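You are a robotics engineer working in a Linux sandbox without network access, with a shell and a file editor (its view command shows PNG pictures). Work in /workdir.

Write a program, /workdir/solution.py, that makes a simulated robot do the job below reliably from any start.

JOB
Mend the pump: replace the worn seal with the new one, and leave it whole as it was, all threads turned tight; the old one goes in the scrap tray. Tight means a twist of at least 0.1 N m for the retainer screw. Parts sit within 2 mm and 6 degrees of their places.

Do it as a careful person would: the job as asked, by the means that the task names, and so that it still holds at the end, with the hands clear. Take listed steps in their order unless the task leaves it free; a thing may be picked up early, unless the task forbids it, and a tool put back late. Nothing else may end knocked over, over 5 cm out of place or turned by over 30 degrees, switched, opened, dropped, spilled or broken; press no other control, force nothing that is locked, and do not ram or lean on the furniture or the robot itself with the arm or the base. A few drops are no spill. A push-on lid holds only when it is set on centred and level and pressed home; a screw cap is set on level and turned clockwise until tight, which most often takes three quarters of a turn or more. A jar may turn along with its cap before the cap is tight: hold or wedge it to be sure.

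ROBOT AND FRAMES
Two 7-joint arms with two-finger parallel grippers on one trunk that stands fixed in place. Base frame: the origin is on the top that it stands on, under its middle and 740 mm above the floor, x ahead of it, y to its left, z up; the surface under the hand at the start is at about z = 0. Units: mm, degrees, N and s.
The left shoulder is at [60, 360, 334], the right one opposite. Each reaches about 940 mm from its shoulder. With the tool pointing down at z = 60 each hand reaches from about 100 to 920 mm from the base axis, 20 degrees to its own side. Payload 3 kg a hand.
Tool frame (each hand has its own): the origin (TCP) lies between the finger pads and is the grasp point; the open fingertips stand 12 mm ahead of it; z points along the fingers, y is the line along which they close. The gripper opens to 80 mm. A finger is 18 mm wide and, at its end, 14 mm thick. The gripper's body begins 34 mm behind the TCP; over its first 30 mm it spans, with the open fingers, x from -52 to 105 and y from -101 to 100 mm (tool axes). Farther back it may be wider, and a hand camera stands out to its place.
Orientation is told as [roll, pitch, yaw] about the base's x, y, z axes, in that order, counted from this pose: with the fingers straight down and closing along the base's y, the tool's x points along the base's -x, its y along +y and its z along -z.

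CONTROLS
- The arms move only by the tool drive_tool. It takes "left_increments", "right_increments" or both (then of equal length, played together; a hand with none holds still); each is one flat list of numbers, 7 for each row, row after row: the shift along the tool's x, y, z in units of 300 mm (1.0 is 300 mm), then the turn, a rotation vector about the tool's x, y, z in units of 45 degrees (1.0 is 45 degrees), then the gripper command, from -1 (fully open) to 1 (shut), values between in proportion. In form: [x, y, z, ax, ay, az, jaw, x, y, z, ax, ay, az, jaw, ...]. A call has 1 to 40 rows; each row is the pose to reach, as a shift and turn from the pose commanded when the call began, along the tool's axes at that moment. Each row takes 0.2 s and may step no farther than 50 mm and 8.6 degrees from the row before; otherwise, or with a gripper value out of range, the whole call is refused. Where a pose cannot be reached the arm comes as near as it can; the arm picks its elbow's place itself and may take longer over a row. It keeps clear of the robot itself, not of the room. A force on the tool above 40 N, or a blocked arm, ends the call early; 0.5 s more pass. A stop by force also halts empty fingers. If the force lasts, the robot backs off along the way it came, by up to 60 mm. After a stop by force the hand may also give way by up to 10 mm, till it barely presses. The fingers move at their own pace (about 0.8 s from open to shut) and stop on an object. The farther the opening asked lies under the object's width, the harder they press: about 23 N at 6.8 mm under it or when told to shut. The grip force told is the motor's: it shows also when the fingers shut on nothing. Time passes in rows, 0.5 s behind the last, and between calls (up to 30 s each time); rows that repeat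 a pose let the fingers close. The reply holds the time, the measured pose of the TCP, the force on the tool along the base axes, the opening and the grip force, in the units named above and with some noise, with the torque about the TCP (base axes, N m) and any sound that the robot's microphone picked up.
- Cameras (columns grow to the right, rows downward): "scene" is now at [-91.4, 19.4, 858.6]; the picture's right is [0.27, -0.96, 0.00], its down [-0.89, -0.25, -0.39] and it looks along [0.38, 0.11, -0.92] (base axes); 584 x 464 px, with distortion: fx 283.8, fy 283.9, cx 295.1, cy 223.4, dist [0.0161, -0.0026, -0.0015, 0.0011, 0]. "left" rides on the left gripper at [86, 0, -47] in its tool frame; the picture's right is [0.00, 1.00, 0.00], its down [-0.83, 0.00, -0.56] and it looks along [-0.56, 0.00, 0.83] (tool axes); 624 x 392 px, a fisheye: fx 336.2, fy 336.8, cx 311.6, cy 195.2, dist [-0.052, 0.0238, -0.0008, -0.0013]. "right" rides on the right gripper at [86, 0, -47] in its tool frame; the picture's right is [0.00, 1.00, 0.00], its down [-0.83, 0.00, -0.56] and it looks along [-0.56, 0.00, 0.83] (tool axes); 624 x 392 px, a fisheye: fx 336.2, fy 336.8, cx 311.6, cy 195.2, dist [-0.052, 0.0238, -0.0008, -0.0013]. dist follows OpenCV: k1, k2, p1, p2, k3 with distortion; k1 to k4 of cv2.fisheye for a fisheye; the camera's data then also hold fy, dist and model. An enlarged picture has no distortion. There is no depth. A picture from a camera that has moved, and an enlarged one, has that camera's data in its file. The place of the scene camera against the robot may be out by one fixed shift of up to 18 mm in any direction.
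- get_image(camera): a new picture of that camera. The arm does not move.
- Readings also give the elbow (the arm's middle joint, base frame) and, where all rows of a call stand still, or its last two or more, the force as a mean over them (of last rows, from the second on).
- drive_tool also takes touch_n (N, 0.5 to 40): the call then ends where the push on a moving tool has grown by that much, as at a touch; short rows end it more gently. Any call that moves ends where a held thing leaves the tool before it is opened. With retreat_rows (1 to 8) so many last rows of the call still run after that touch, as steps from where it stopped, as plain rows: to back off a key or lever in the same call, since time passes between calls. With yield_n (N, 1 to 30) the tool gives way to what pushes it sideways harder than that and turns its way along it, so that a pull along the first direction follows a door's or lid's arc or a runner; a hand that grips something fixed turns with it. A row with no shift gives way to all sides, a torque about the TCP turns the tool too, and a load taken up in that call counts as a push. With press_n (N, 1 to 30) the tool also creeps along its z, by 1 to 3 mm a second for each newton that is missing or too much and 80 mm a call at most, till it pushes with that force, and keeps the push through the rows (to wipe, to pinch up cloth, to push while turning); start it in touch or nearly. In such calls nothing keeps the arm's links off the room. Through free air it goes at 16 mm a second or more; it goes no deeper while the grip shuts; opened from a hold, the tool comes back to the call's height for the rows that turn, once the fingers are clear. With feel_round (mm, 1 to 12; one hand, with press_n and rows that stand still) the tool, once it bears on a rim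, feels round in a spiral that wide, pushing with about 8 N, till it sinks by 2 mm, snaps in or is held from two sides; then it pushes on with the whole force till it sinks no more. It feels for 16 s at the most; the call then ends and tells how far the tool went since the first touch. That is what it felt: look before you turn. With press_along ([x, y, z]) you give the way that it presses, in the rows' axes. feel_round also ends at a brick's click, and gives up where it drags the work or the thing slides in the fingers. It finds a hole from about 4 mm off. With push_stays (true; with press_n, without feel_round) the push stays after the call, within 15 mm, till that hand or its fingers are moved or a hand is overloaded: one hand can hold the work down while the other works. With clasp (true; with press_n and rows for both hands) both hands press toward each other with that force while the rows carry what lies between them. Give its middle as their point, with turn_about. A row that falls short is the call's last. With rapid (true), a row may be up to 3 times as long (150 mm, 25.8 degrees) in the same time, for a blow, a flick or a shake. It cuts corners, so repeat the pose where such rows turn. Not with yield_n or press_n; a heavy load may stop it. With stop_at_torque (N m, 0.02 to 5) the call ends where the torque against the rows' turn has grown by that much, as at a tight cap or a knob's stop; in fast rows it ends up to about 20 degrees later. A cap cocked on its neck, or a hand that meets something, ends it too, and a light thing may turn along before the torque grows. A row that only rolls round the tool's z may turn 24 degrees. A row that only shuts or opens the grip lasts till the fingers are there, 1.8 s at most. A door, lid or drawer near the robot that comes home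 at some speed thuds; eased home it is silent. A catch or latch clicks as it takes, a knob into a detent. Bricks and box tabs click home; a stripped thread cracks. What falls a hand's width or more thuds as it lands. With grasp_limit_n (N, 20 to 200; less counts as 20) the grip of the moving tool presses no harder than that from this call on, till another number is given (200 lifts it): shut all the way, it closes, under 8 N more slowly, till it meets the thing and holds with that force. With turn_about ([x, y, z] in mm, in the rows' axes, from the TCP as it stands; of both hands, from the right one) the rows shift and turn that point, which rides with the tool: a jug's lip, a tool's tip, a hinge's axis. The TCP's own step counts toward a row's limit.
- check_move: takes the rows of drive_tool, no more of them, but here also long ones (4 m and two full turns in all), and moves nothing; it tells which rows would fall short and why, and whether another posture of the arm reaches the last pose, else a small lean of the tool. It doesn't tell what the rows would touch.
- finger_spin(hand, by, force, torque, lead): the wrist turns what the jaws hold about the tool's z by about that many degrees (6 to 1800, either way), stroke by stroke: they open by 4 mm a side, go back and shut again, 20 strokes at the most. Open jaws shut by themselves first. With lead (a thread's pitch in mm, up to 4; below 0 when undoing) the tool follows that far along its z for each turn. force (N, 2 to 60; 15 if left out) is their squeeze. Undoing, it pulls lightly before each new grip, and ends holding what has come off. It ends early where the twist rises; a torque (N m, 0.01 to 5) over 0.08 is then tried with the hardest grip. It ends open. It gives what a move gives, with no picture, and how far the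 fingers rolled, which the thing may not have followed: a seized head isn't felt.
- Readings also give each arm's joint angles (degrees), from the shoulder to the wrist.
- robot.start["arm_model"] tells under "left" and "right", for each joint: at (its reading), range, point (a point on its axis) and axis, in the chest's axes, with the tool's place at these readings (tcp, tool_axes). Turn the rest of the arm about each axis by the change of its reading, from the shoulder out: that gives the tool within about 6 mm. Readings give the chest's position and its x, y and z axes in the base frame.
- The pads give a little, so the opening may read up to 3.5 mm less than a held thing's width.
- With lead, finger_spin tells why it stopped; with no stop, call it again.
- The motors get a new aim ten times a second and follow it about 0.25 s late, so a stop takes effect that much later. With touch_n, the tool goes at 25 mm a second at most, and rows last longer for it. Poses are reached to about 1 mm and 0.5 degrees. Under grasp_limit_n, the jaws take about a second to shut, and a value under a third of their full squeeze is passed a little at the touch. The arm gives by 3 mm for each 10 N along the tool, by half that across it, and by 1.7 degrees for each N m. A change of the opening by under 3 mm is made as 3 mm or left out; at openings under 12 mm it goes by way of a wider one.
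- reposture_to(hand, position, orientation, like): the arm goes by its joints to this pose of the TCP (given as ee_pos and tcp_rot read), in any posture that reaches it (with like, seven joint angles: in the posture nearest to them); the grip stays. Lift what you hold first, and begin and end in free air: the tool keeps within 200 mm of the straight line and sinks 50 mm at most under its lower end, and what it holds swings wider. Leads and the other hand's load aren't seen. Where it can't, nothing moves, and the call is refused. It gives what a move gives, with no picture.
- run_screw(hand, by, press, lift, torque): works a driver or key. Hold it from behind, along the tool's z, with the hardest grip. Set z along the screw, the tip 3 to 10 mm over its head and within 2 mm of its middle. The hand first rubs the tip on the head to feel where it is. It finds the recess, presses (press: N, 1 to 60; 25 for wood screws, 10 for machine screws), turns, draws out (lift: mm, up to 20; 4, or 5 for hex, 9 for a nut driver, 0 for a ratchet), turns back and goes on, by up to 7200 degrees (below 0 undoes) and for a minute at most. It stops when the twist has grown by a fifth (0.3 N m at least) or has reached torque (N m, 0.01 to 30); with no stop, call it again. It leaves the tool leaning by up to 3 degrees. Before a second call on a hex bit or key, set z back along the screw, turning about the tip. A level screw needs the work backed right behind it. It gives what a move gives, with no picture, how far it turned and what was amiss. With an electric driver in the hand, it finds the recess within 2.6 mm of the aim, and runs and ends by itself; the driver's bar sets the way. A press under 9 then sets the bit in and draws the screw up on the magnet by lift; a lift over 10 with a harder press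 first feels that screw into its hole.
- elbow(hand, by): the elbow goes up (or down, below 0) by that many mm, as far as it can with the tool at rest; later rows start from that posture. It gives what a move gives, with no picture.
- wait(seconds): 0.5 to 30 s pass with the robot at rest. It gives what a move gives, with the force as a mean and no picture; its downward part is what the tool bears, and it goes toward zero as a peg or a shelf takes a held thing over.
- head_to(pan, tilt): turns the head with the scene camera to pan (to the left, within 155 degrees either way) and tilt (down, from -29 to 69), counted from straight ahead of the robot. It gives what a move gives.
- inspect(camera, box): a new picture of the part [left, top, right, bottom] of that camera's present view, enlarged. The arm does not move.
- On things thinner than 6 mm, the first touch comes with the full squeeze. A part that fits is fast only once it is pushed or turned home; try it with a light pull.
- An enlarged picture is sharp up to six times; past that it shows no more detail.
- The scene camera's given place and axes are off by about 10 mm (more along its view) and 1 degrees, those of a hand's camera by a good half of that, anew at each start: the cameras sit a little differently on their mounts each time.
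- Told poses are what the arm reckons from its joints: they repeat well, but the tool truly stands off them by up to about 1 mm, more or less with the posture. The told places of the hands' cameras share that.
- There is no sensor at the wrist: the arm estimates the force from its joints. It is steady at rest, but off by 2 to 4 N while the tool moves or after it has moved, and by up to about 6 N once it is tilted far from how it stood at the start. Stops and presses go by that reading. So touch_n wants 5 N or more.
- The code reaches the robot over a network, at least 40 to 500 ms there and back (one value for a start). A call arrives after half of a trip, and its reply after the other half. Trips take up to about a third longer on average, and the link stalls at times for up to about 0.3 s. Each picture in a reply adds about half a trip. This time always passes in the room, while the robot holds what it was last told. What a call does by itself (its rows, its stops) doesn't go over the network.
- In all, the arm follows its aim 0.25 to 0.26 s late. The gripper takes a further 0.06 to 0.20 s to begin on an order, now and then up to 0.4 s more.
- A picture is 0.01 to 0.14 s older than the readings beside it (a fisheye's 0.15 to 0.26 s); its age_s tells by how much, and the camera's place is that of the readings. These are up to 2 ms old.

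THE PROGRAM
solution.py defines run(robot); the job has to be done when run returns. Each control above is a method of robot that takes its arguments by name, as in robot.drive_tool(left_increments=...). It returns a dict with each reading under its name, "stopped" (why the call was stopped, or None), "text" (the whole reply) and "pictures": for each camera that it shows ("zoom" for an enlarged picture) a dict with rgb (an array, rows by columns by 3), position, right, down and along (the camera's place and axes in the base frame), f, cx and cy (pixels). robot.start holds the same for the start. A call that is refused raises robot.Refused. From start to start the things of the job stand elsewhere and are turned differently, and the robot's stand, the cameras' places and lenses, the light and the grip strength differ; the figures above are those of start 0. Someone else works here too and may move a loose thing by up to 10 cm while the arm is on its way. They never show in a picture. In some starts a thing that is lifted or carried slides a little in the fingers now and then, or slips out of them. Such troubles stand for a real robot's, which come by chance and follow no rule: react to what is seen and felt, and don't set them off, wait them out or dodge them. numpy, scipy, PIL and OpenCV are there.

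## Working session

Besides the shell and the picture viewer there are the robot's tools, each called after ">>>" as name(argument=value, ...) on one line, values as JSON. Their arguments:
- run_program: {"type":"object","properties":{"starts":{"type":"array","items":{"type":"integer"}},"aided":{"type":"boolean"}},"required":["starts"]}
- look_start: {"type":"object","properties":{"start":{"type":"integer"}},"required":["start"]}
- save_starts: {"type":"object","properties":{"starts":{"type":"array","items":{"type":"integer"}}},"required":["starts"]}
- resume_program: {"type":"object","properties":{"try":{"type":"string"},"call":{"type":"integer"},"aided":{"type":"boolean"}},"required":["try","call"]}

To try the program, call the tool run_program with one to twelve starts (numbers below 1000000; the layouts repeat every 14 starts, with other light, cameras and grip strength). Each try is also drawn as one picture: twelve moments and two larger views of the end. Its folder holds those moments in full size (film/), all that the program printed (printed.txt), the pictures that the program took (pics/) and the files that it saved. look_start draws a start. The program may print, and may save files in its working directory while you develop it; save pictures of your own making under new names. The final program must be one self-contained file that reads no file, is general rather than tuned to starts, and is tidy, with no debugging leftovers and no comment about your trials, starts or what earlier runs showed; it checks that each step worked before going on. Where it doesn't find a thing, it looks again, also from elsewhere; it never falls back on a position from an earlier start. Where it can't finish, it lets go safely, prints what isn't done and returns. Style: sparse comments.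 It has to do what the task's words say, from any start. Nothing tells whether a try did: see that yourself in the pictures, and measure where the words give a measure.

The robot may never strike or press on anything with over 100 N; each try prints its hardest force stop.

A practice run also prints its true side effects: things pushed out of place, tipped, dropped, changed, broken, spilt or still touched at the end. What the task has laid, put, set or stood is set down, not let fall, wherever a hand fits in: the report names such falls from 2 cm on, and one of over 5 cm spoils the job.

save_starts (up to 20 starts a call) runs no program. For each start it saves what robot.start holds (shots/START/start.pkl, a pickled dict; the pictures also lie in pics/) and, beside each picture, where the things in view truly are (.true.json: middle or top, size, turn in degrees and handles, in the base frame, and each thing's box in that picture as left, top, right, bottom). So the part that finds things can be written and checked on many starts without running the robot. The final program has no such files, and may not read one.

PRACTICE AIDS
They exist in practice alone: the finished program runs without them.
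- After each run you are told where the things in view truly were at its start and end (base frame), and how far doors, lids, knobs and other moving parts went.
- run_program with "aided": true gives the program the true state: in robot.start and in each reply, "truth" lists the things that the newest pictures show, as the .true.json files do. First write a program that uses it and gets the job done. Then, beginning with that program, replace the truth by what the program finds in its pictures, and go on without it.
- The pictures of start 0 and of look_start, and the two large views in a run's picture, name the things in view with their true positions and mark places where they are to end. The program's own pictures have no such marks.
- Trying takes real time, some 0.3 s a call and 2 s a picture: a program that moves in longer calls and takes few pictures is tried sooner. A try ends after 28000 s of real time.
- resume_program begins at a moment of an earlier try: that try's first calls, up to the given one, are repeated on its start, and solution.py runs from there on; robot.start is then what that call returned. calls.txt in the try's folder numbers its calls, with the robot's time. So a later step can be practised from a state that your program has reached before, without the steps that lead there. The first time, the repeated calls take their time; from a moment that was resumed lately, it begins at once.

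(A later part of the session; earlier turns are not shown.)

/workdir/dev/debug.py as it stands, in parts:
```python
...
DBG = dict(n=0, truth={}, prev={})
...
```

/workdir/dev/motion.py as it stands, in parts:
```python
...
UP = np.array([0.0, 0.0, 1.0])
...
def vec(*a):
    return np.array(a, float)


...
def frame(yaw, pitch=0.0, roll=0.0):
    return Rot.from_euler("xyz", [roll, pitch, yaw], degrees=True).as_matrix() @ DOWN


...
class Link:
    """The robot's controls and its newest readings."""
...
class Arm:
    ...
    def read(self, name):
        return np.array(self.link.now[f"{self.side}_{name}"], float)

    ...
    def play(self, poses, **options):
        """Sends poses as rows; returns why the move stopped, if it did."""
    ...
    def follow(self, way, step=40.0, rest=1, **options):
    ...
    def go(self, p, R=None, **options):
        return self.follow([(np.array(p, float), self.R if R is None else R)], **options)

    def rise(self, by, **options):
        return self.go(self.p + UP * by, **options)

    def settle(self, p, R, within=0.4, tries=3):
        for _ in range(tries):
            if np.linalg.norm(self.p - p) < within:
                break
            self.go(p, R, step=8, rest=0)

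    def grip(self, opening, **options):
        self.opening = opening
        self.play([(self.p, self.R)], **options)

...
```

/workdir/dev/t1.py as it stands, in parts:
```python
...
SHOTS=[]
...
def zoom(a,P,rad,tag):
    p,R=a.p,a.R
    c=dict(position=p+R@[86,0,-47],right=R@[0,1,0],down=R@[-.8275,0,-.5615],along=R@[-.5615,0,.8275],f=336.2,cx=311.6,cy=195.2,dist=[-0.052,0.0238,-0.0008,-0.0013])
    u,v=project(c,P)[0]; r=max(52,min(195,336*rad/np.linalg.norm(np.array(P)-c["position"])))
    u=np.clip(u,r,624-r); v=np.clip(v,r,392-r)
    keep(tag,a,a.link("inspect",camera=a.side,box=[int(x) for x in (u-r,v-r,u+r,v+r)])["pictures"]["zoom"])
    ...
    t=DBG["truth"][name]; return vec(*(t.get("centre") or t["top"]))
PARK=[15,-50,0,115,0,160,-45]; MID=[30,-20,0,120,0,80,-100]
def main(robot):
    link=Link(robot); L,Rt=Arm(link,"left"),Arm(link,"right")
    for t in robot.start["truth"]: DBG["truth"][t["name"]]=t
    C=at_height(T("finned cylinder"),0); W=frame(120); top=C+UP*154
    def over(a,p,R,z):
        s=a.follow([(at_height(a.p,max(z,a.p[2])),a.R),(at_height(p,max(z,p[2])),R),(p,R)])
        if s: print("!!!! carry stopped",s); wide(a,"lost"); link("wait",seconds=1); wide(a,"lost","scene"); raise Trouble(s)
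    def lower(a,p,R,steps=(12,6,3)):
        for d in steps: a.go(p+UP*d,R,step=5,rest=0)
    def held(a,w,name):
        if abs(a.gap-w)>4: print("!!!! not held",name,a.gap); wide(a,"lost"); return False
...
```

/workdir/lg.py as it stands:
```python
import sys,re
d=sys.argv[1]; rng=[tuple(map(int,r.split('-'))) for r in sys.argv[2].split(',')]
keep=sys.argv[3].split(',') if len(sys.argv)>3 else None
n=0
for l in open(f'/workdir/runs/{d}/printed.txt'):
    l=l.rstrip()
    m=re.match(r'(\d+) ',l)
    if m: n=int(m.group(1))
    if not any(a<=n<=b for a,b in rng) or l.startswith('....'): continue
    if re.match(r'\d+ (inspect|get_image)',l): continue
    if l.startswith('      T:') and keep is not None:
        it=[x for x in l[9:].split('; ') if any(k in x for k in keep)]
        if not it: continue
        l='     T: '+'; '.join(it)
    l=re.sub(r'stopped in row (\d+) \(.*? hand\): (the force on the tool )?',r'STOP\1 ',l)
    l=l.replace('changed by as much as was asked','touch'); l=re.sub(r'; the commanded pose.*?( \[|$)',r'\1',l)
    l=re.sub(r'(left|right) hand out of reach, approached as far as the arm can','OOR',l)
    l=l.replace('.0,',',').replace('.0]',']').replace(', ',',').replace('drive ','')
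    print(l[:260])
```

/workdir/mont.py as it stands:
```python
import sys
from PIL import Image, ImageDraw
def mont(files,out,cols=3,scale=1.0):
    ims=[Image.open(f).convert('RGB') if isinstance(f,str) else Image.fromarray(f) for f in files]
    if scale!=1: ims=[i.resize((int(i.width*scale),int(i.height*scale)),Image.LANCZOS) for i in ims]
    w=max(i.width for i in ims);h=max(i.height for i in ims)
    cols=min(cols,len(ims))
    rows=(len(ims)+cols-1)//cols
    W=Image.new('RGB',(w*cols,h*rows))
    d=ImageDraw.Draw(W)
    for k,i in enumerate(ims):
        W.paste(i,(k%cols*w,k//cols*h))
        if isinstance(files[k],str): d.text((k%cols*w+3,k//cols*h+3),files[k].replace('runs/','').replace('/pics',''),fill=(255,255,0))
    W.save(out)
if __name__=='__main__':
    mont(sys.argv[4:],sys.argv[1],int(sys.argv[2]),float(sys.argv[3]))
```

View /workdir/pics/m.png

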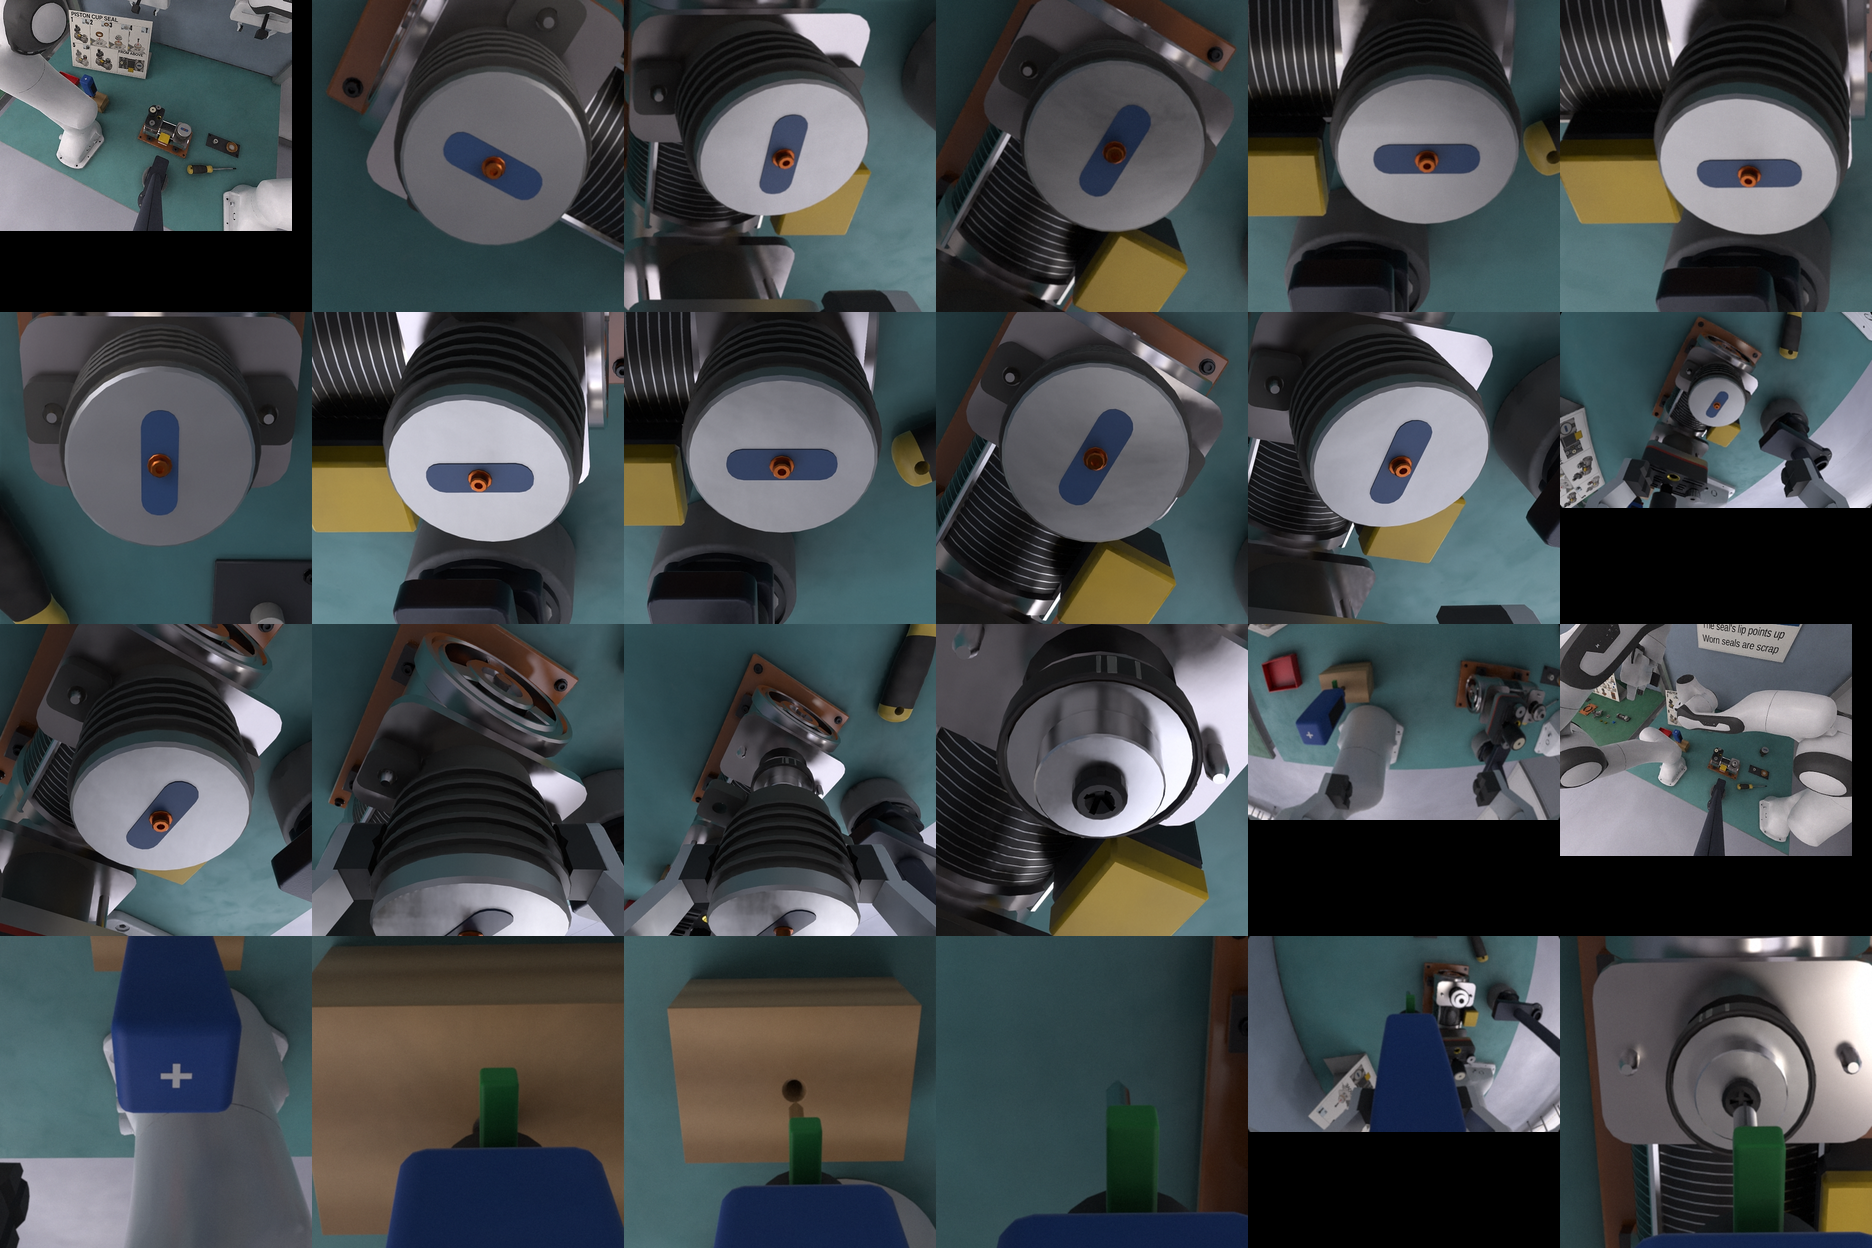

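View /workdir/pics/m2.png

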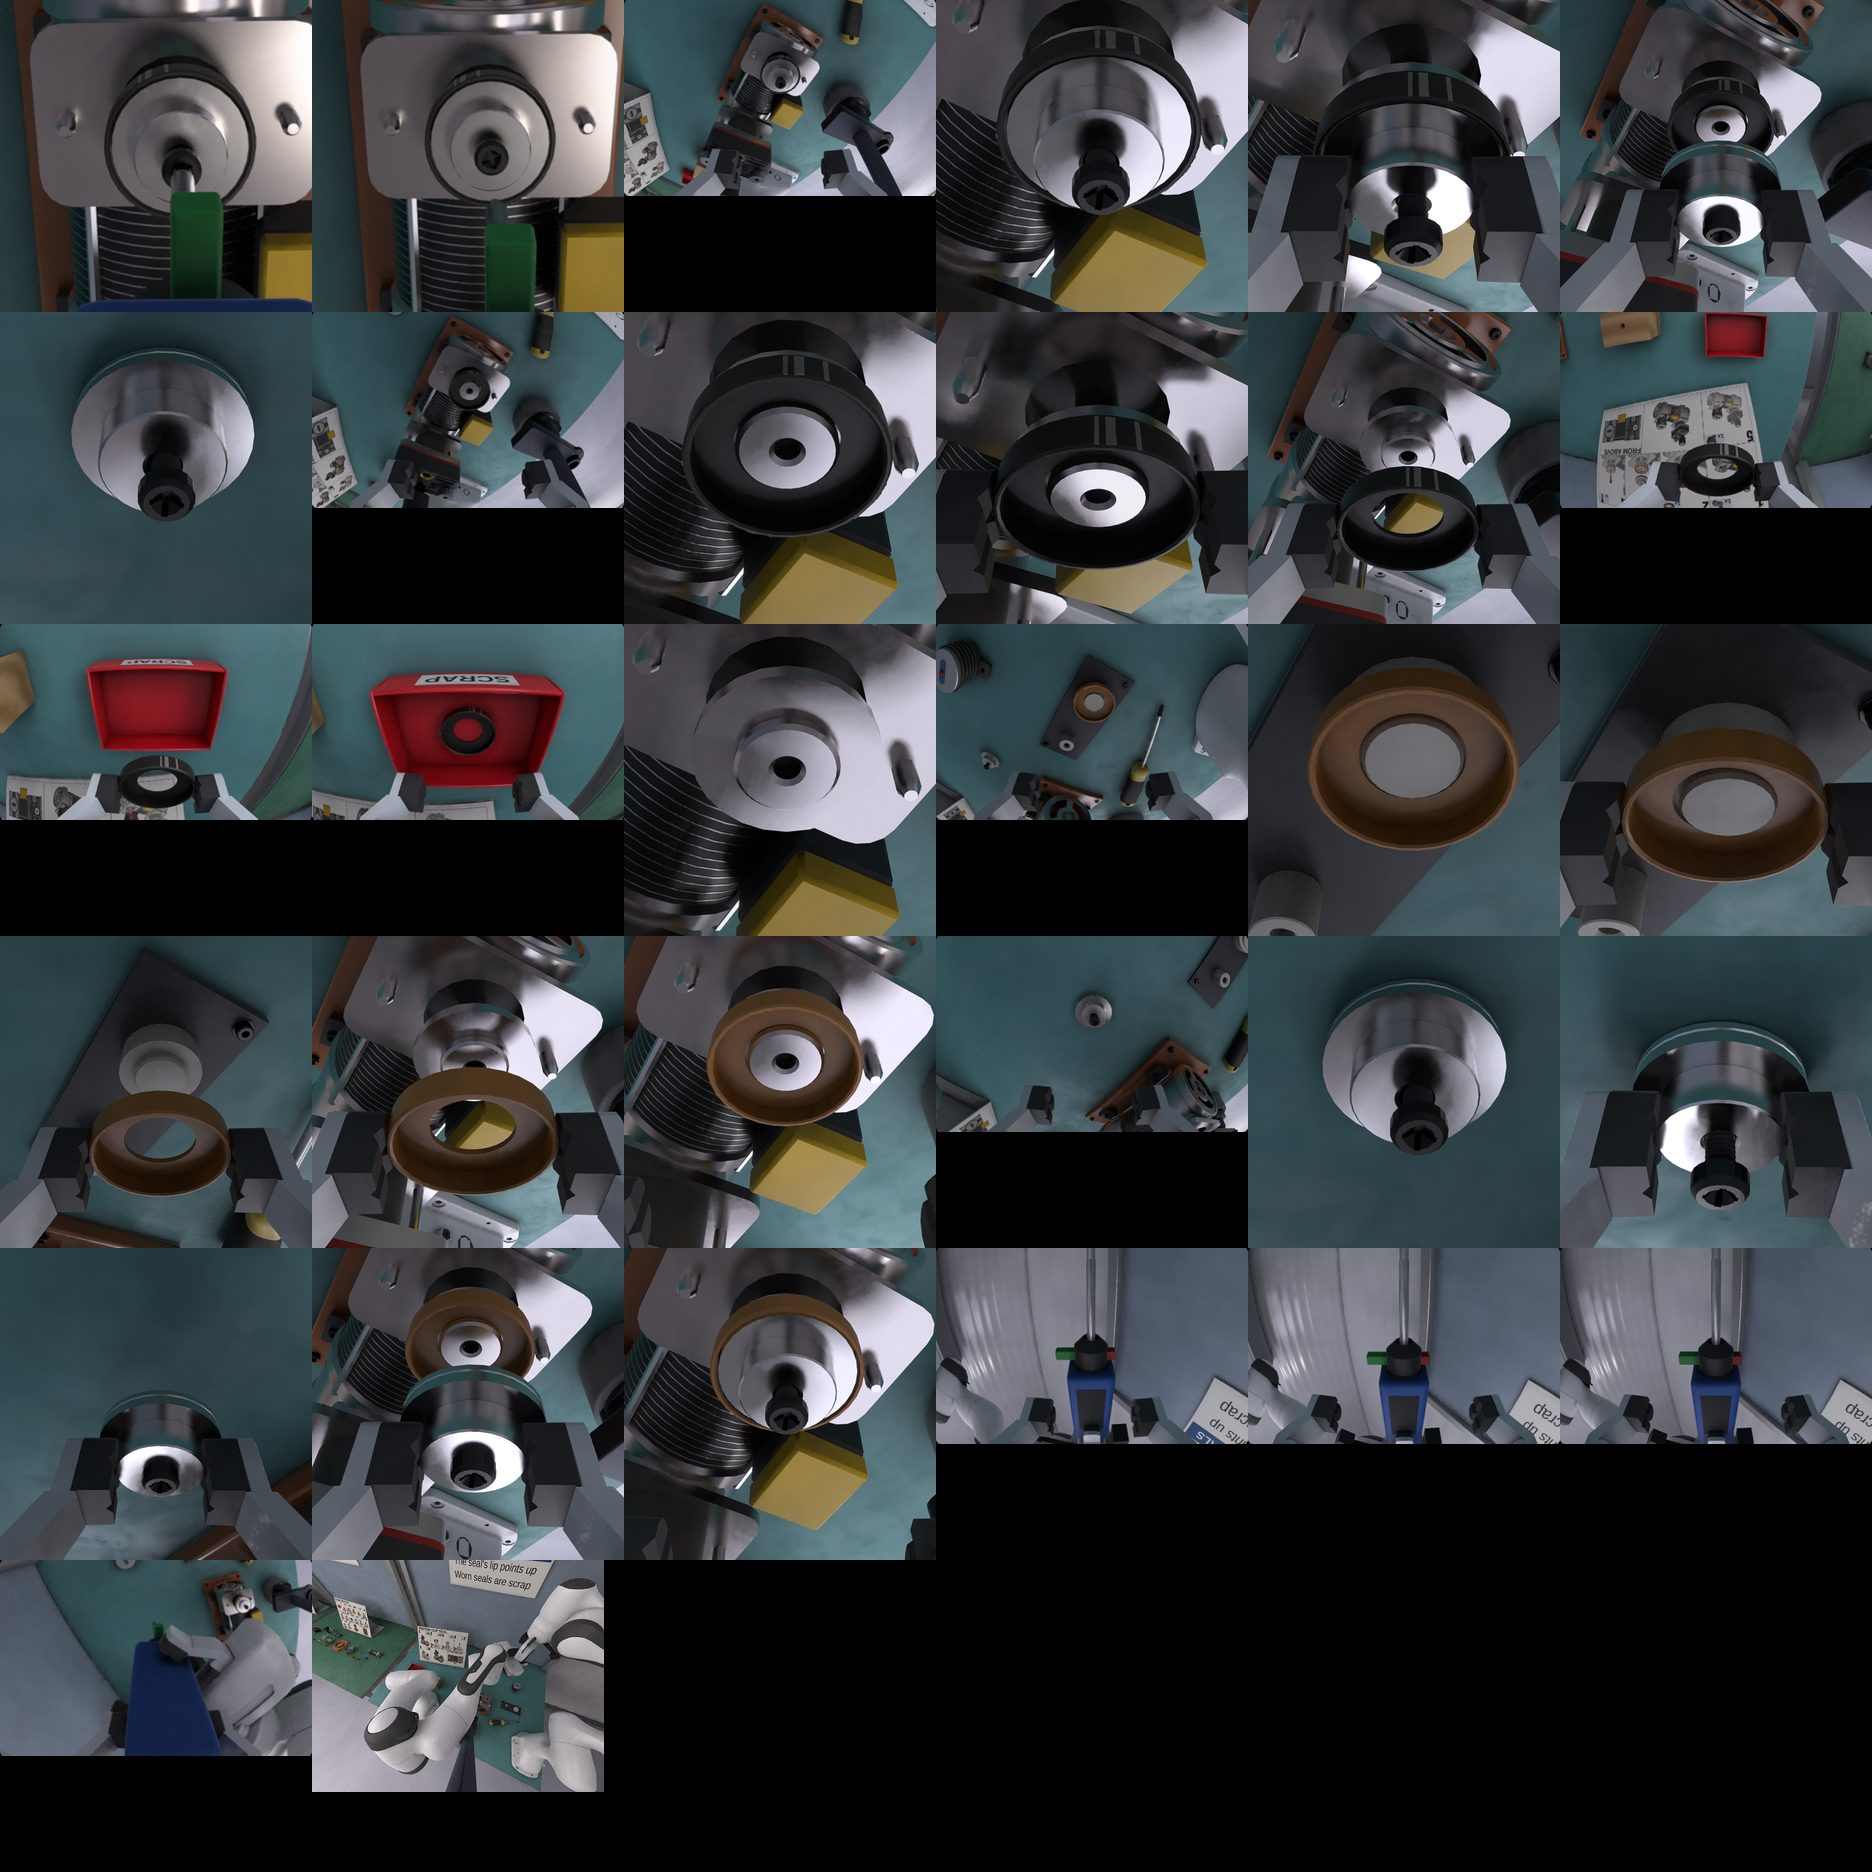

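```bash
cd /workdir && for s in 0 1 2 7 11 12; do echo "== $s"; n=$(python3 -c "
import pickle
S=pickle.load(open('runs/012_start$s/shots.pkl','rb'))
n=[s['n'] for s in S if s['tag']=='ret_near'][0]
print(f'{n}-{n+9}')"); python3 lg.py 012_start$s $n "seal retainer,worn" | sed 's/ q \[[^]]*\]//' | cut -c1-170; done
```

```text
== 0
83 l 149.3 [189.8,-39.6,156.2] [0.1,-0.1,119.9] F [1.8,0.3,0.3] Tz 0.06 g 47.7 0.1
84 l 150.4 [190.1,-40.5,151] [0.1,-0.1,119.9] F [3.3,-1.3,0.2] Tz 0.02 g 47.7 0.1
85 l 151.8 [190,-40.5,151] [0.1,-0.1,119.9] F [3.3,-1.2,0.2] Tz 0.01 g 25.3 23.1 {'grasp_limit_n': 25}
87 l 154.3 [190.1,-40.1,161.2] [0.1,-0.1,119.9] F [2.7,0,-2.6] Tz 0.22 g 25.3 22.9
     T: seal retainer ([190,-40,149],-90,0); worn seal ([190,-40,144],-90,0)
88 l 156.1 [190.2,-40.4,180.4] [0.1,-0.1,119.9] F [2.2,-0.2,-1.6] Tz -0.06 g 25.3 22.4
     T: seal retainer ([190,-40,168],-90,0); worn seal ([190,-40,163],-90,0)
!!!! seal came along
90 l 157.8 [189.8,-39.6,169.6] [0.1,-0.1,119.9] F [2.3,0,-1.3] Tz 0.1 g 25.3 22.5
     T: seal retainer ([190,-39,158],-90,0); worn seal ([190,-39,153],-90,0)
91 l 159.1 [190,-40.1,162.7] [-0.3,0.3,120.3] F [1.5,-1.2,-1.8] Tz 0.03 g 25.3 23.2
     T: seal retainer ([190,-40,151],-89,0); worn seal ([190,-40,146],-89,1)
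== 1
83 l 130.7 [190.2,-39.6,155] [0.1,-0.1,120] F [0.2,0.9,0.7] Tz -0.06 g 47.8 0.1
84 l 131.5 [190,-40.7,151.8] [0.1,0,120] F [0,1.3,0.5] Tz 0.06 g 47.8 0.1
85 l 132.2 [189.5,-39.6,151.4] [0.1,0,120] F [-0.5,0.3,1.2] Tz 0.05 g 47.8 0.0
86 l 133.6 [189.4,-39.7,151.4] [-0.3,0,120] F [0.7,0.4,1] Tz 0.02 g 25.2 22.7 {'grasp_limit_n': 25}
88 l 135.6 [189.8,-39.6,160.8] [-0.3,0,120] F [0,0.9,1] Tz -0.12 g 25.2 23.2
     T: seal retainer ([190,-40,149],-90,0)
89 l 137.2 [189.8,-39.7,181.1] [-0.3,0,120] F [0.6,0.2,0.8] Tz -0.13 g 25.2 23.0
     T: seal retainer ([190,-40,169],-90,0)
91 l 140.0 [349.7,-69.6,30] [0.1,0.2,120.3] F [-0.3,0.6,0.7] Tz -0.03 g 25.2 23.2
     T: seal retainer ([350,-70,17],-90,0)
== 2
82 l 138.6 [189.7,-89.6,155.5] [0,-0.2,120.2] F [0.1,0.3,0.9] Tz 0.24 g 48.0 0.1
83 l 139.7 [189.7,-89.8,151.2] [0.1,0.1,119.8] F [-2.2,-0.9,0.8] Tz 0.15 g 48.0 0.0
84 l 140.9 [189.7,-89.9,151.1] [0.1,0.1,119.8] F [-2.1,-1.1,0.9] Tz 0.15 g 25.4 20.0 {'grasp_limit_n': 25}
86 l 143.3 [189.7,-90.3,161.3] [0.1,0.1,119.8] F [0,-0.4,-0.1] Tz 0.07 g 25.4 19.9
     T: seal retainer ([190,-90,149],-90,0)
87 l 145.0 [190,-90.3,181.5] [0.1,0.1,119.8] F [-1.6,0.2,0.9] Tz 0.04 g 25.4 20.4
     T: seal retainer ([191,-90,169],-90,0)
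89 l 148.1 [350.2,-119.8,29.5] [0.1,0.2,119.8] F [-0.2,-1.8,0.6] Tz 0.03 g 25.4 19.5
     T: seal retainer ([351,-120,17],-90,0)
90 l 150.6 [349.8,-119.9,19.6] [0.1,0.1,120.3] F [-0.8,0.3,0.4] Tz 0.02 g 25.4 19.6 {'touch_n': 5} STOP9 touch
     T: seal retainer ([351,-120,8],-89,0)
== 7
81 l 142.2 [190.6,-39.9,155.6] [-0.1,0,119.8] F [0.4,1,1.2] Tz 0.21 g 47.9 0.0
82 l 143.3 [189.4,-40,151] [-0.1,0,120.3] F [0.6,0.7,1.6] Tz 0.16 g 47.9 0.1
83 l 144.2 [190.5,-39.6,151.9] [-0.1,0,119.8] F [0.4,0.7,1.3] Tz 0.18 g 47.9 0.1
84 l 145.9 [190.4,-39.6,151.7] [-0.1,-0.1,119.8] F [0.4,0.7,1.4] Tz 0.19 g 25.2 23.1 {'grasp_limit_n': 25}
     T: seal retainer ([191,-40,139],-90,0)
86 l 148.3 [190.7,-39.7,161.1] [-0.1,-0.1,119.8] F [0.5,1.1,-0.1] Tz 0.06 g 25.2 23.0
     T: seal retainer ([191,-40,148],-90,0)
87 l 150.1 [190.7,-40.4,181.3] [-0.1,-0.1,119.8] F [-0.1,0.3,0.7] Tz -0.08 g 25.2 22.9
     T: seal retainer ([191,-41,169],-90,0)
89 l 153.2 [349.8,-69.5,29.8] [0.3,0.2,120] F [-1.3,0.9,1.3] Tz -0.05 g 25.2 22.9
     T: seal retainer ([350,-70,17],-90,1)
== 11
81 l 135.3 [189.6,-89.6,155.4] [-0.1,0,119.9] F [0.2,1,0.4] Tz 0.1 g 47.9 0.1
82 l 136.4 [190.6,-90.6,151.2] [0.4,-0.1,120.4] F [1,1.1,0.6] Tz 0.03 g 47.9 0.0
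83 l 137.2 [190.2,-89.5,151.3] [-0.1,0,119.9] F [0.8,1.4,1.5] Tz 0.11 g 47.9 0.1
84 l 139.1 [190.1,-89.6,151.1] [0,0,119.9] F [1.2,1,1.5] Tz 0.05 g 25.2 22.4 {'grasp_limit_n': 25}
86 l 141.3 [190,-89.5,161.1] [0,0,119.9] F [0.8,-0.7,-2.2] Tz 0.07 g 25.2 23.1
     T: seal retainer ([190,-90,149],-90,0); worn seal ([190,-90,144],-90,0)
87 l 142.9 [189.9,-89.7,181.1] [0,0,119.9] F [0.6,0.1,-1.6] Tz -0.06 g 25.2 22.7
     T: seal retainer ([190,-90,169],-90,0); worn seal ([190,-90,164],-90,0)
!!!! seal came along
89 l 144.4 [189.9,-89.5,169.3] [0,0,119.9] F [0.2,-0.1,1.5] Tz 0.26 g 25.2 22.4
     T: seal retainer ([190,-90,157],-90,0); worn seal ([190,-90,152],-90,0)
== 12
82 l 136.6 [140.4,-90.1,155.1] [0,0,119.9] F [0.8,-0.4,-1.2] Tz 0.1 g 47.9 0.0
83 l 137.4 [140.9,-89.7,150.8] [0,0,120.4] F [0.3,0.2,-1] Tz 0.11 g 47.9 0.0
84 l 139.2 [140.7,-90.4,151.1] [0,0.1,120.2] F [-2.9,-1.4,-1.2] Tz 0.01 g 25.2 22.5 {'grasp_limit_n': 25}
     T: seal retainer ([141,-90,139],-90,1)
86 l 141.4 [141.8,-89.7,161.1] [-0.1,0.1,120.3] F [1.3,-0.8,-2.3] Tz -0.07 g 25.2 22.8
     T: seal retainer ([143,-90,149],-90,4)
87 l 143.1 [141.4,-89.6,181.3] [-0.1,0.1,120.3] F [2.3,-2.1,-1.9] Tz -0.23 g 25.2 22.7
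     T: seal retainer ([142,-89,169],-90,4)
89 l 146.1 [300.3,-119.9,29.8] [-0.1,0.1,120.3] F [1.3,-0.9,-0.4] Tz 0.08 g 25.2 22.8
     T: seal retainer ([301,-119,18],-90,4)
90 l 148.9 [300,-120.5,19.5] [-0.1,0,119.8] F [0.8,-0.2,-0.7] Tz 0.06 g 25.2 22.9 {'touch_n': 5} STOP10 touch
     T: seal retainer ([301,-120,8],-91,0)
```

```bash
cd /workdir && python3 -c "
import pickle
from mont import mont
ims=[]
for r in (0,11):
    S=pickle.load(open(f'runs/012_start{r}/shots.pkl','rb'))
    ims+=[s['pic']['rgb'] for s in S if s['tag'] in('ret_grip','ret_up')][:4]
mont(ims,'pics/m.png',4,0.7)
"
```

```text
(no output)
```

View /workdir/pics/m.png

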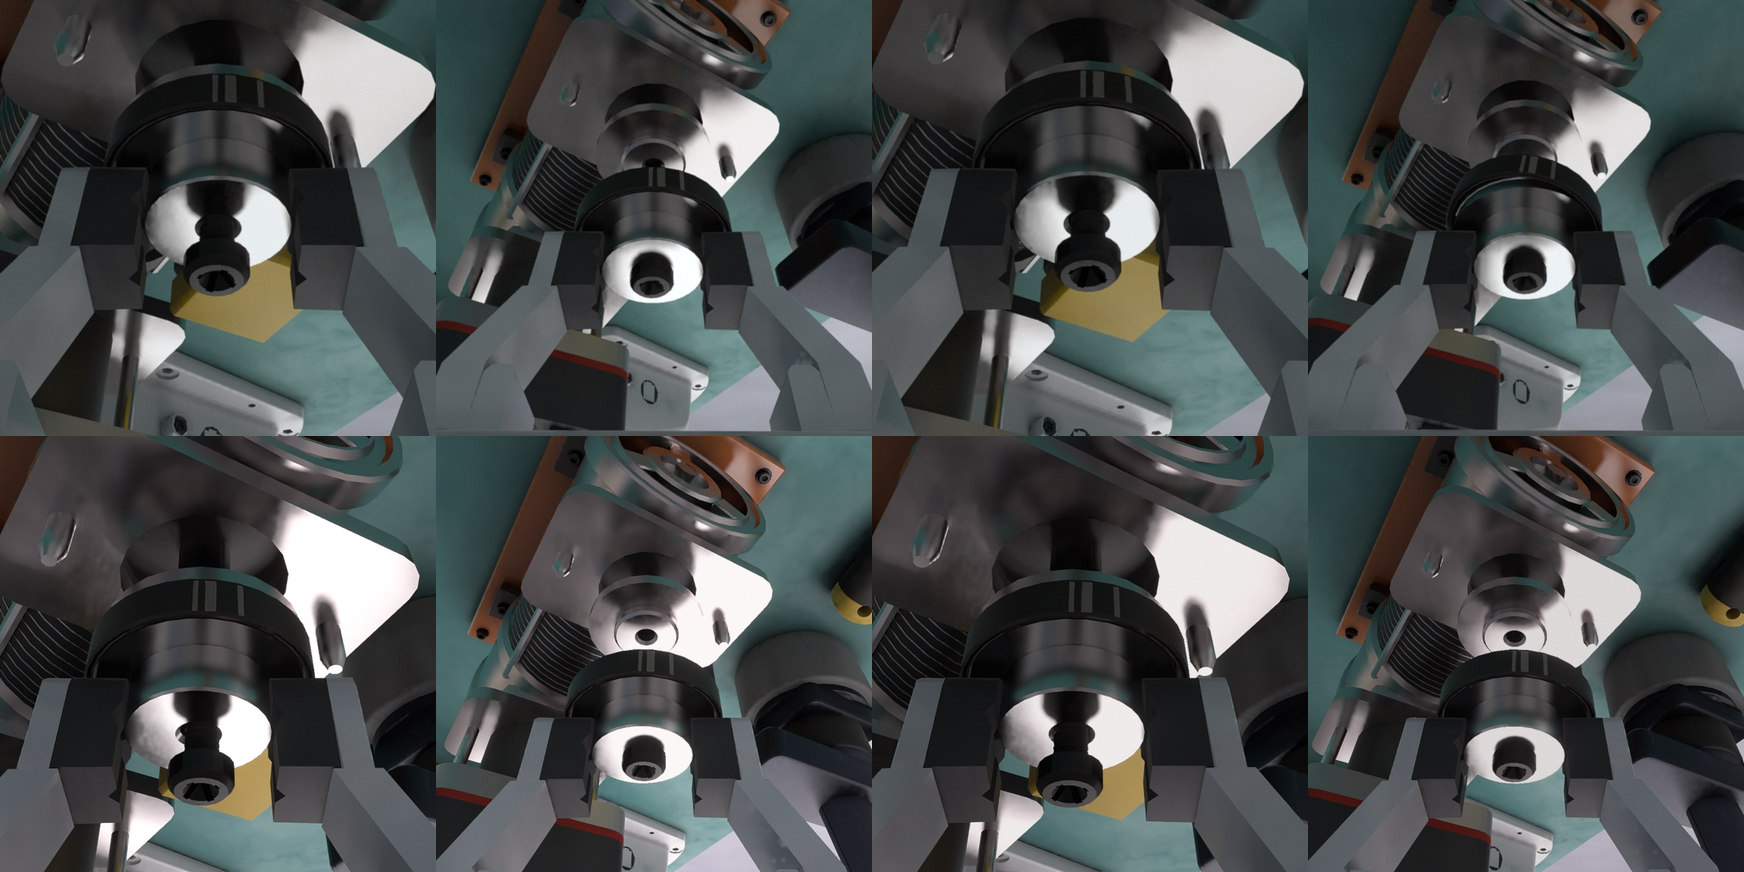

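```bash
cd /workdir && sed -n 78,90p runs/012_start0/calls.txt | cut -c1-150; sed -n 78,84p runs/012_start11/calls.txt | cut -c1-150
python3 - <<'E'
s=open('/workdir/dev/t1.py').read()
i=s.index('PARK=')
open('/workdir/dev/h.py','w').write(s[:i]+'''
PARK=[15,-50,0,115,0,160,-45]; MID=[30,-20,0,120,0,80,-100]
def run(robot):
    if "arm_model" not in robot.start: robot.start["arm_model"]=pickle.load(open("/workdir/shots/0/start.pkl","rb"))["arm_model"]
    link=Link(robot); L,Rt=Arm(link,"left"),Arm(link,"right")
    for a in (L,Rt): a.opening=0 if a.read("grasp_force")>10 else a.gap
    for t in robot.start.get("truth") or []: DBG["truth"][t["name"]]=t
    try: main(link,L,Rt)
    except Exception: print(traceback.format_exc()[-500:])
    pickle.dump(SHOTS,open("shots.pkl","wb"))
''')
E
cat > dev/x.py <<'E'
def main(link,L,Rt):
    C=vec(190,-40,0); W=frame(120)
    for z in (153.5,152.5):
        p=C+UP*z
        L.go(p+UP*4,W,step=12,rest=0); L.go(p,W,step=4,rest=0); L.settle(p,W,0.6,1)
        L.grip(0,grasp_limit_n=25)
        L.rise(10,step=1.5,rest=0); zoom(L,L.p-UP*15,32,"up")
        L.go(p-UP*4,W,step=1,touch_n=5); L.grip(48)
E
cat dev/motion.py dev/debug.py dev/h.py dev/x.py > solution.py
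```

```text
78 144.0 s drive_tool
79 145.2 s drive_tool
80 145.4 s get_image
81 147.1 s drive_tool
82 147.3 s inspect
83 149.3 s drive_tool
84 150.4 s drive_tool
85 151.8 s drive_tool
86 152.0 s inspect
87 154.3 s drive_tool
88 156.1 s drive_tool
89 156.3 s inspect
90 157.8 s drive_tool
78 131.9 s get_image
79 133.4 s drive_tool
80 133.6 s inspect
81 135.3 s drive_tool
82 136.4 s drive_tool
83 137.2 s drive_tool
84 139.1 s drive_tool
```

>>> resume_program(try="012_start0", call=82, aided=true)

```text
start 0: the program ran to its end; ended at 170 s after 15 calls; force stops 0; side effects: rs block power is still touched; picture: runs/013_start0/film.png
truly, at the start (base frame, mm): new seal middle [250.0, -260.0, 20.0], turned -90.0 degrees; finned cylinder middle [190.0, -40.0, 134.0], turned -90.0 degrees; cup seal leaflet middle [483.0, 404.0, 133.0], turned -93.0 degrees; electric cross screwdriver middle [211.0, 390.0, 159.0], turned -90.0 degrees
truly, at the end (base frame, mm): new seal middle [250.0, -260.0, 20.0], turned -90.0 degrees; seal retainer middle [190.0, -40.0, 139.0], turned -90.0 degrees; finned cylinder middle [421.0, -230.0, 24.0], turned -90.0 degrees; retainer screw middle [190.0, -40.0, 143.0], turned -84.0 degrees; worn seal middle [190.0, -40.0, 134.0], turned -90.0 degrees; scrap tray top [250.0, 600.0, 4.0], turned -180.0 degrees; electric cross screwdriver middle [479.0, -400.0, 341.0], turned 124.0 degrees; way bar (green end pushed in: it drives in; red: o middle [475.0, -403.0, 290.0], slid to -5.0 (shut -5.0, open 5.0); returned twin pump middle [181.0, 20.0, 120.0], turned -90.0 degrees; electric cross screwdriver shaft middle [479.0, -400.0, 237.0], turned to 6493.0 degrees (shut 0.0, open 360.0); cross screwdriver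 middle [159.0, -224.0, 15.0], turned -97.0 degrees; tool block middle [210.0, 390.0, 35.0], turned -90.0 degrees
truly, parts that move: way bar (green end pushed in: it drives in; red: o slides from -5 (shut) to 5 (open) mm: -5 at the start, -5 to -5 on the way, -5 at the end; electric cross screwdriver shaft turns from 0 (shut) to 360 (open) degrees: 6493 at the start, 6493 to 6493 on the way, 6493 at the end
, 390.0, 35.0], -90.0, 0)
2 drive l 150.2 [190.2, -40.1, 153.8] [0.1, -0.1, 120.0] F [2.4, -0.4, 0.0] Tz 0.03 g 47.7 0.0 q [69, -2, 3, 152, 0, 30, -168]   
3 drive l 151.6 [189.8, -40.3, 153.8] [0.1, -0.1, 119.9] F [3.1, -0.9, 0.3] Tz 0.04 g 25.0 23.2 q [69, -2, 3, 152, 0, 30, -168] {'grasp_limit_n': 25}  
4 drive l 153.7 [190.1, -40.3, 163.7] [0.1, -0.1, 119.9] F [2.2, -1.1, -1.4] Tz 0.08 g 25.0 23.0 q [69, -4, 4, 152, 1, 32, -168]   
      T: seal retainer ([190.0, -40.0, 149.0], -90.0, 0); retainer screw ([190.0, -40.0, 147.0], -84.0, 0); worn seal ([190.0, -40.0, 144.0], -90.0, 0)
5 inspect left
6 drive l 157.4 [189.8, -40.3, 153.7] [0.1, -0.1, 119.9] F [3.0, 0.0, -0.2] Tz 0.04 g 25.0 22.8 q [68, -2, 4, 152, 0, 30, -168] {'touch_n': 5} stopped in row 13 (left hand): the force on the tool changed by as much as was asked; the commanded pose now l 
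      T: seal retainer ([190.0, -40.0, 139.0], -90.0, 0); retainer screw ([190.0, -40.0, 143.0], -84.0, 0); worn seal ([190.0, -40.0, 134.0], -90.0, 0)
7 drive l 158.6 [189.9, -40.3, 153.7] [0.1, -0.1, 120.3] F [2.8, -0.2, -0.7] Tz 0.08 g 48.0 0.0 q [68, -2, 4, 152, 0, 30, -168]   
8 drive l 159.5 [189.8, -40.4, 156.1] [0.1, -0.1, 119.8] F [1.8, 0.0, -2.4] Tz 0.16 g 48.0 0.0 q [68, -3, 4, 152, 0, 30, -169]   
9 drive l 160.5 [189.9, -39.2, 153.4] [-0.3, 0.5, 119.8] F [3.1, -0.3, -2.3] Tz 0.08 g 48.0 0.1 q [68, -2, 4, 153, 0, 29, -168]   
10 drive l 161.4 [190.3, -40.2, 152.3] [0.1, -0.1, 120.3] F [2.0, 0.6, -1.3] Tz 0.03 g 48.0 0.0 q [68, -2, 4, 152, 0, 30, -168]   
11 drive l 162.8 [190.3, -40.2, 152.3] [0.1, -0.1, 120.3] F [2.2, 0.4, -1.4] Tz 0.04 g 25.0 22.7 q [68, -2, 4, 152, 0, 30, -168] {'grasp_limit_n': 25}  
12 drive l 165.0 [190.4, -40.1, 161.9] [0.1, -0.1, 120.3] F [1.5, 0.2, -2.1] Tz -0.03 g 25.0 22.8 q [68, -4, 4, 152, 1, 31, -168]   
      T: seal retainer ([190.0, -40.0, 149.0], -90.0, 0); retainer screw ([190.0, -40.0, 147.0], -84.0, 0)
13 inspect left
      T: seal retainer ([190.0, -40.0, 148.0], -90.0, 0)
14 drive l 168.8 [190.4, -40.2, 152.1] [0.1, -0.1, 119.9] F [2.9, -1.1, -0.2] Tz 0.02 g 25.0 23.4 q [68, -2, 4, 152, 0, 30, -168] {'touch_n': 5} stopped in row 13 (left hand): the force on the tool changed by as much as was asked; the commanded pose now l 
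      T: seal retainer ([190.0, -40.0, 139.0], -90.0, 0); retainer screw ([190.0, -40.0, 143.0], -84.0, 0)
15 drive l 170.2 [190.4, -40.2, 152.0] [0.1, -0.2, 119.9] F [2.9, -1.0, -0.7] Tz -0.05 g 48.0 0.1 q [68, -2, 4, 152, 0, 30, -168]
```

```bash
cd /workdir && cat > dev/x.py <<'E'
def main(link,L,Rt):
    C=vec(190,-40,0); W=frame(120); out=[]
    def st(tag):
        t=DBG["truth"]; out.append(f"{tag}: z{L.p[2]} ret {t['seal retainer']['centre'][2]} y{t['seal retainer']['yaw']} seal {t['worn seal']['centre'][2]} y{t['worn seal']['yaw']} t{t['worn seal']['tilt']}")
    p=C+UP*153.5
    L.go(p+UP*4,W,step=12,rest=0); L.go(p,W,step=4,rest=0); L.settle(p,W,0.6,1)
    L.grip(0,grasp_limit_n=25)
    L.rise(10,step=1.5,rest=0); zoom(L,L.p-UP*15,32,"up"); st("up")
    link("wait",seconds=10); st("wait")
    p=L.p
    L.follow([(p,frame(135)),(p,frame(105)),(p,W)]); st("twist")
    L.play([(p+UP*d,W) for d in (3,-3)*5+(0,)]); st("shake3")
    L.play([(p+UP*d,W) for d in (25,0,0)*4+(0,)],rapid=True); st("shake25")
    L.play([(p,frame(120+d)) for d in (12,-12)*4+(0,)],rapid=True); st("twistfast")
    L.play([(p+W[:,1]*d,W) for d in (8,-8)*4+(0,)],rapid=True); st("side")
    zoom(L,L.p-UP*15,32,"up")
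    print("\n".join(out))
E
cat dev/motion.py dev/debug.py dev/h.py dev/x.py > solution.py
```

```text
(no output)
```

>>> resume_program(try="012_start0", call=82, aided=true)

```text
start 0: the program ran to its end; ended at 180 s after 12 calls; force stops 0; side effects: rs retainer is still touched; rs block power is still touched; picture: runs/014_start0/film.png
truly, at the start (base frame, mm): new seal middle [250.0, -260.0, 20.0], turned -90.0 degrees; finned cylinder middle [190.0, -40.0, 134.0], turned -90.0 degrees; cup seal leaflet middle [483.0, 404.0, 133.0], turned -93.0 degrees; electric cross screwdriver middle [211.0, 390.0, 159.0], turned -90.0 degrees
truly, at the end (base frame, mm): new seal middle [250.0, -260.0, 20.0], turned -90.0 degrees; seal retainer middle [190.0, -40.0, 149.0], turned -90.0 degrees; finned cylinder middle [421.0, -230.0, 24.0], turned -90.0 degrees; retainer screw middle [190.0, -40.0, 148.0], turned -84.0 degrees; worn seal middle [190.0, -40.0, 134.0], turned -90.0 degrees; scrap tray top [250.0, 600.0, 4.0], turned -180.0 degrees; electric cross screwdriver middle [479.0, -400.0, 341.0], turned 124.0 degrees; way bar (green end pushed in: it drives in; red: o middle [475.0, -403.0, 290.0], slid to -5.0 (shut -5.0, open 5.0); returned twin pump middle [181.0, 20.0, 120.0], turned -90.0 degrees; electric cross screwdriver shaft middle [479.0, -400.0, 237.0], turned to 6493.0 degrees (shut 0.0, open 360.0); cross screwdriver middle [159.0, -224.0, 15.0], turned -97.0 degrees; tool block middle [210.0, 390.0, 35.0], turned -90.0 degrees
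truly, parts that move: way bar (green end pushed in: it drives in; red: o slides from -5 (shut) to 5 (open) mm: -5 at the start, -5 to -5 on the way, -5 at the end; electric cross screwdriver shaft turns from 0 (shut) to 360 (open) degrees: 6493 at the start, 6493 to 6493 on the way, 6493 at the end
.0, -40.0, 143.0], -84.0, 0); worn seal ([190.0, -40.0, 134.0], -90.0, 0); scrap tray ([250.0, 600.0, 4.0], -180.0, None); electric cross ([479.0, -400.0, 341.0], 124.0, 0); way bar (green -5.0; returned twin  ([181.0, 20.0, 120.0], -90.0, 0); cross screwdri ([159.0, -224.0, 15.0], -97.0, 0); tool block ([210.0, 390.0, 35.0], -90.0, 0)
2 drive l 150.4 [189.6, -40.2, 153.3] [0.1, -0.1, 119.9] F [2.6, -0.8, 0.0] Tz -0.02 g 47.7 0.1 q [69, -2, 3, 152, 0, 30, -168]   
3 drive l 151.8 [189.7, -40.2, 153.3] [0.1, -0.1, 119.9] F [2.6, -0.6, 0.0] Tz -0.03 g 25.0 22.6 q [69, -2, 3, 152, 0, 30, -168] {'grasp_limit_n': 25}  
4 drive l 153.9 [189.5, -40.0, 163.6] [0.1, -0.1, 119.9] F [2.2, -1.0, -2.0] Tz 0.09 g 25.0 22.9 q [69, -4, 4, 152, 1, 32, -168]   
      T: seal retainer ([190.0, -40.0, 149.0], -90.0, 0); retainer screw ([190.0, -40.0, 147.0], -84.0, 0)
5 inspect left
7 drive l 168.0 [189.6, -39.9, 164.1] [0.1, -0.1, 120.2] F [2.9, -1.1, -1.6] Tz -0.02 g 25.0 23.0 q [68, -4, 4, 152, 1, 32, -168]   
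      T: seal retainer ([190.0, -40.0, 149.0], -89.0, 0); retainer screw ([190.0, -40.0, 148.0], -84.0, 0)
8 drive l 171.0 [189.4, -40.1, 162.7] [-0.1, 0.3, 119.8] F [1.7, -0.6, -1.8] Tz 0.12 g 25.0 23.2 q [67, -4, 5, 152, 0, 31, -168]   
      T: seal retainer ([190.0, -40.0, 148.0], -90.0, 0); retainer screw ([190.0, -40.0, 147.0], -84.0, 0)
9 drive l 174.3 [189.1, -39.8, 164.1] [-0.2, 0.0, 120.4] F [2.5, -0.8, -1.6] Tz 0.12 g 25.0 23.3 q [66, -4, 6, 152, 0, 32, -168] {'rapid': True}  
      T: seal retainer ([189.0, -40.0, 150.0], -89.0, 0); retainer screw ([190.0, -40.0, 148.0], -84.0, 0)
10 drive l 176.9 [190.7, -40.5, 162.7] [0.2, -0.2, 119.7] F [1.7, -0.4, -1.4] Tz 0.02 g 25.0 23.4 q [65, -4, 8, 152, 1, 32, -170] {'rapid': True}  
      T: seal retainer ([191.0, -40.0, 148.0], -90.0, 0); retainer screw ([191.0, -41.0, 147.0], -85.0, 0)
11 drive l 179.5 [189.3, -39.4, 163.9] [0.1, 0.3, 120.1] F [1.5, 0.5, -1.9] Tz -0.02 g 25.0 22.6 q [64, -4, 8, 152, 1, 31, -169] {'rapid': True}  
      T: seal retainer ([190.0, -40.0, 149.0], -90.0, 0); retainer screw ([190.0, -40.0, 148.0], -84.0, 0)
12 inspect left
up: z163.6 ret 149.0 y-90.0 seal 134.0 y-90.0 t0
wait: z163.5 ret 149.0 y-90.0 seal 134.0 y-90.0 t0
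twist: z164.1 ret 149.0 y-89.0 seal 134.0 y-90.0 t0
shake3: z162.7 ret 148.0 y-90.0 seal 134.0 y-90.0 t0
shake25: z164.1 ret 150.0 y-89.0 seal 134.0 y-90.0 t0
twistfast: z162.7 ret 148.0 y-90.0 seal 134.0 y-90.0 t0
side: z163.9 ret 149.0 y-90.0 seal 134.0 y-90.0 t0
```

```bash
cd /workdir && grep -n "click" runs/*/printed.txt | cut -c1-220; for s in 2 7 12 0; do grep -n "way bar (green [^-]" runs/012_start$s/printed.txt | cut -c1-200 | head -3; done
```

```text
runs/012_start11/printed.txt:305:226 drive l 361.1 [442.5, -152.4, 399.5] [0.9, -86.7, -57.1] F [-4.8, 12.2, -2.2] Tz -0.57 g 79.5 0.1 q [-31, 99, 99, 130, -163, 45, 69]   ['left hand out of reach, approached as far as t
runs/012_start11/printed.txt:307:227 drive l 362.3 [436.4, -158.4, 400.2] [5.7, -86.3, -61.8] F [-4.9, 13.7, -2.5] Tz -0.95 g 79.8 1.6 q [-30, 98, 99, 131, -163, 47, 69]   ['left hand out of reach, approached as far as t
```

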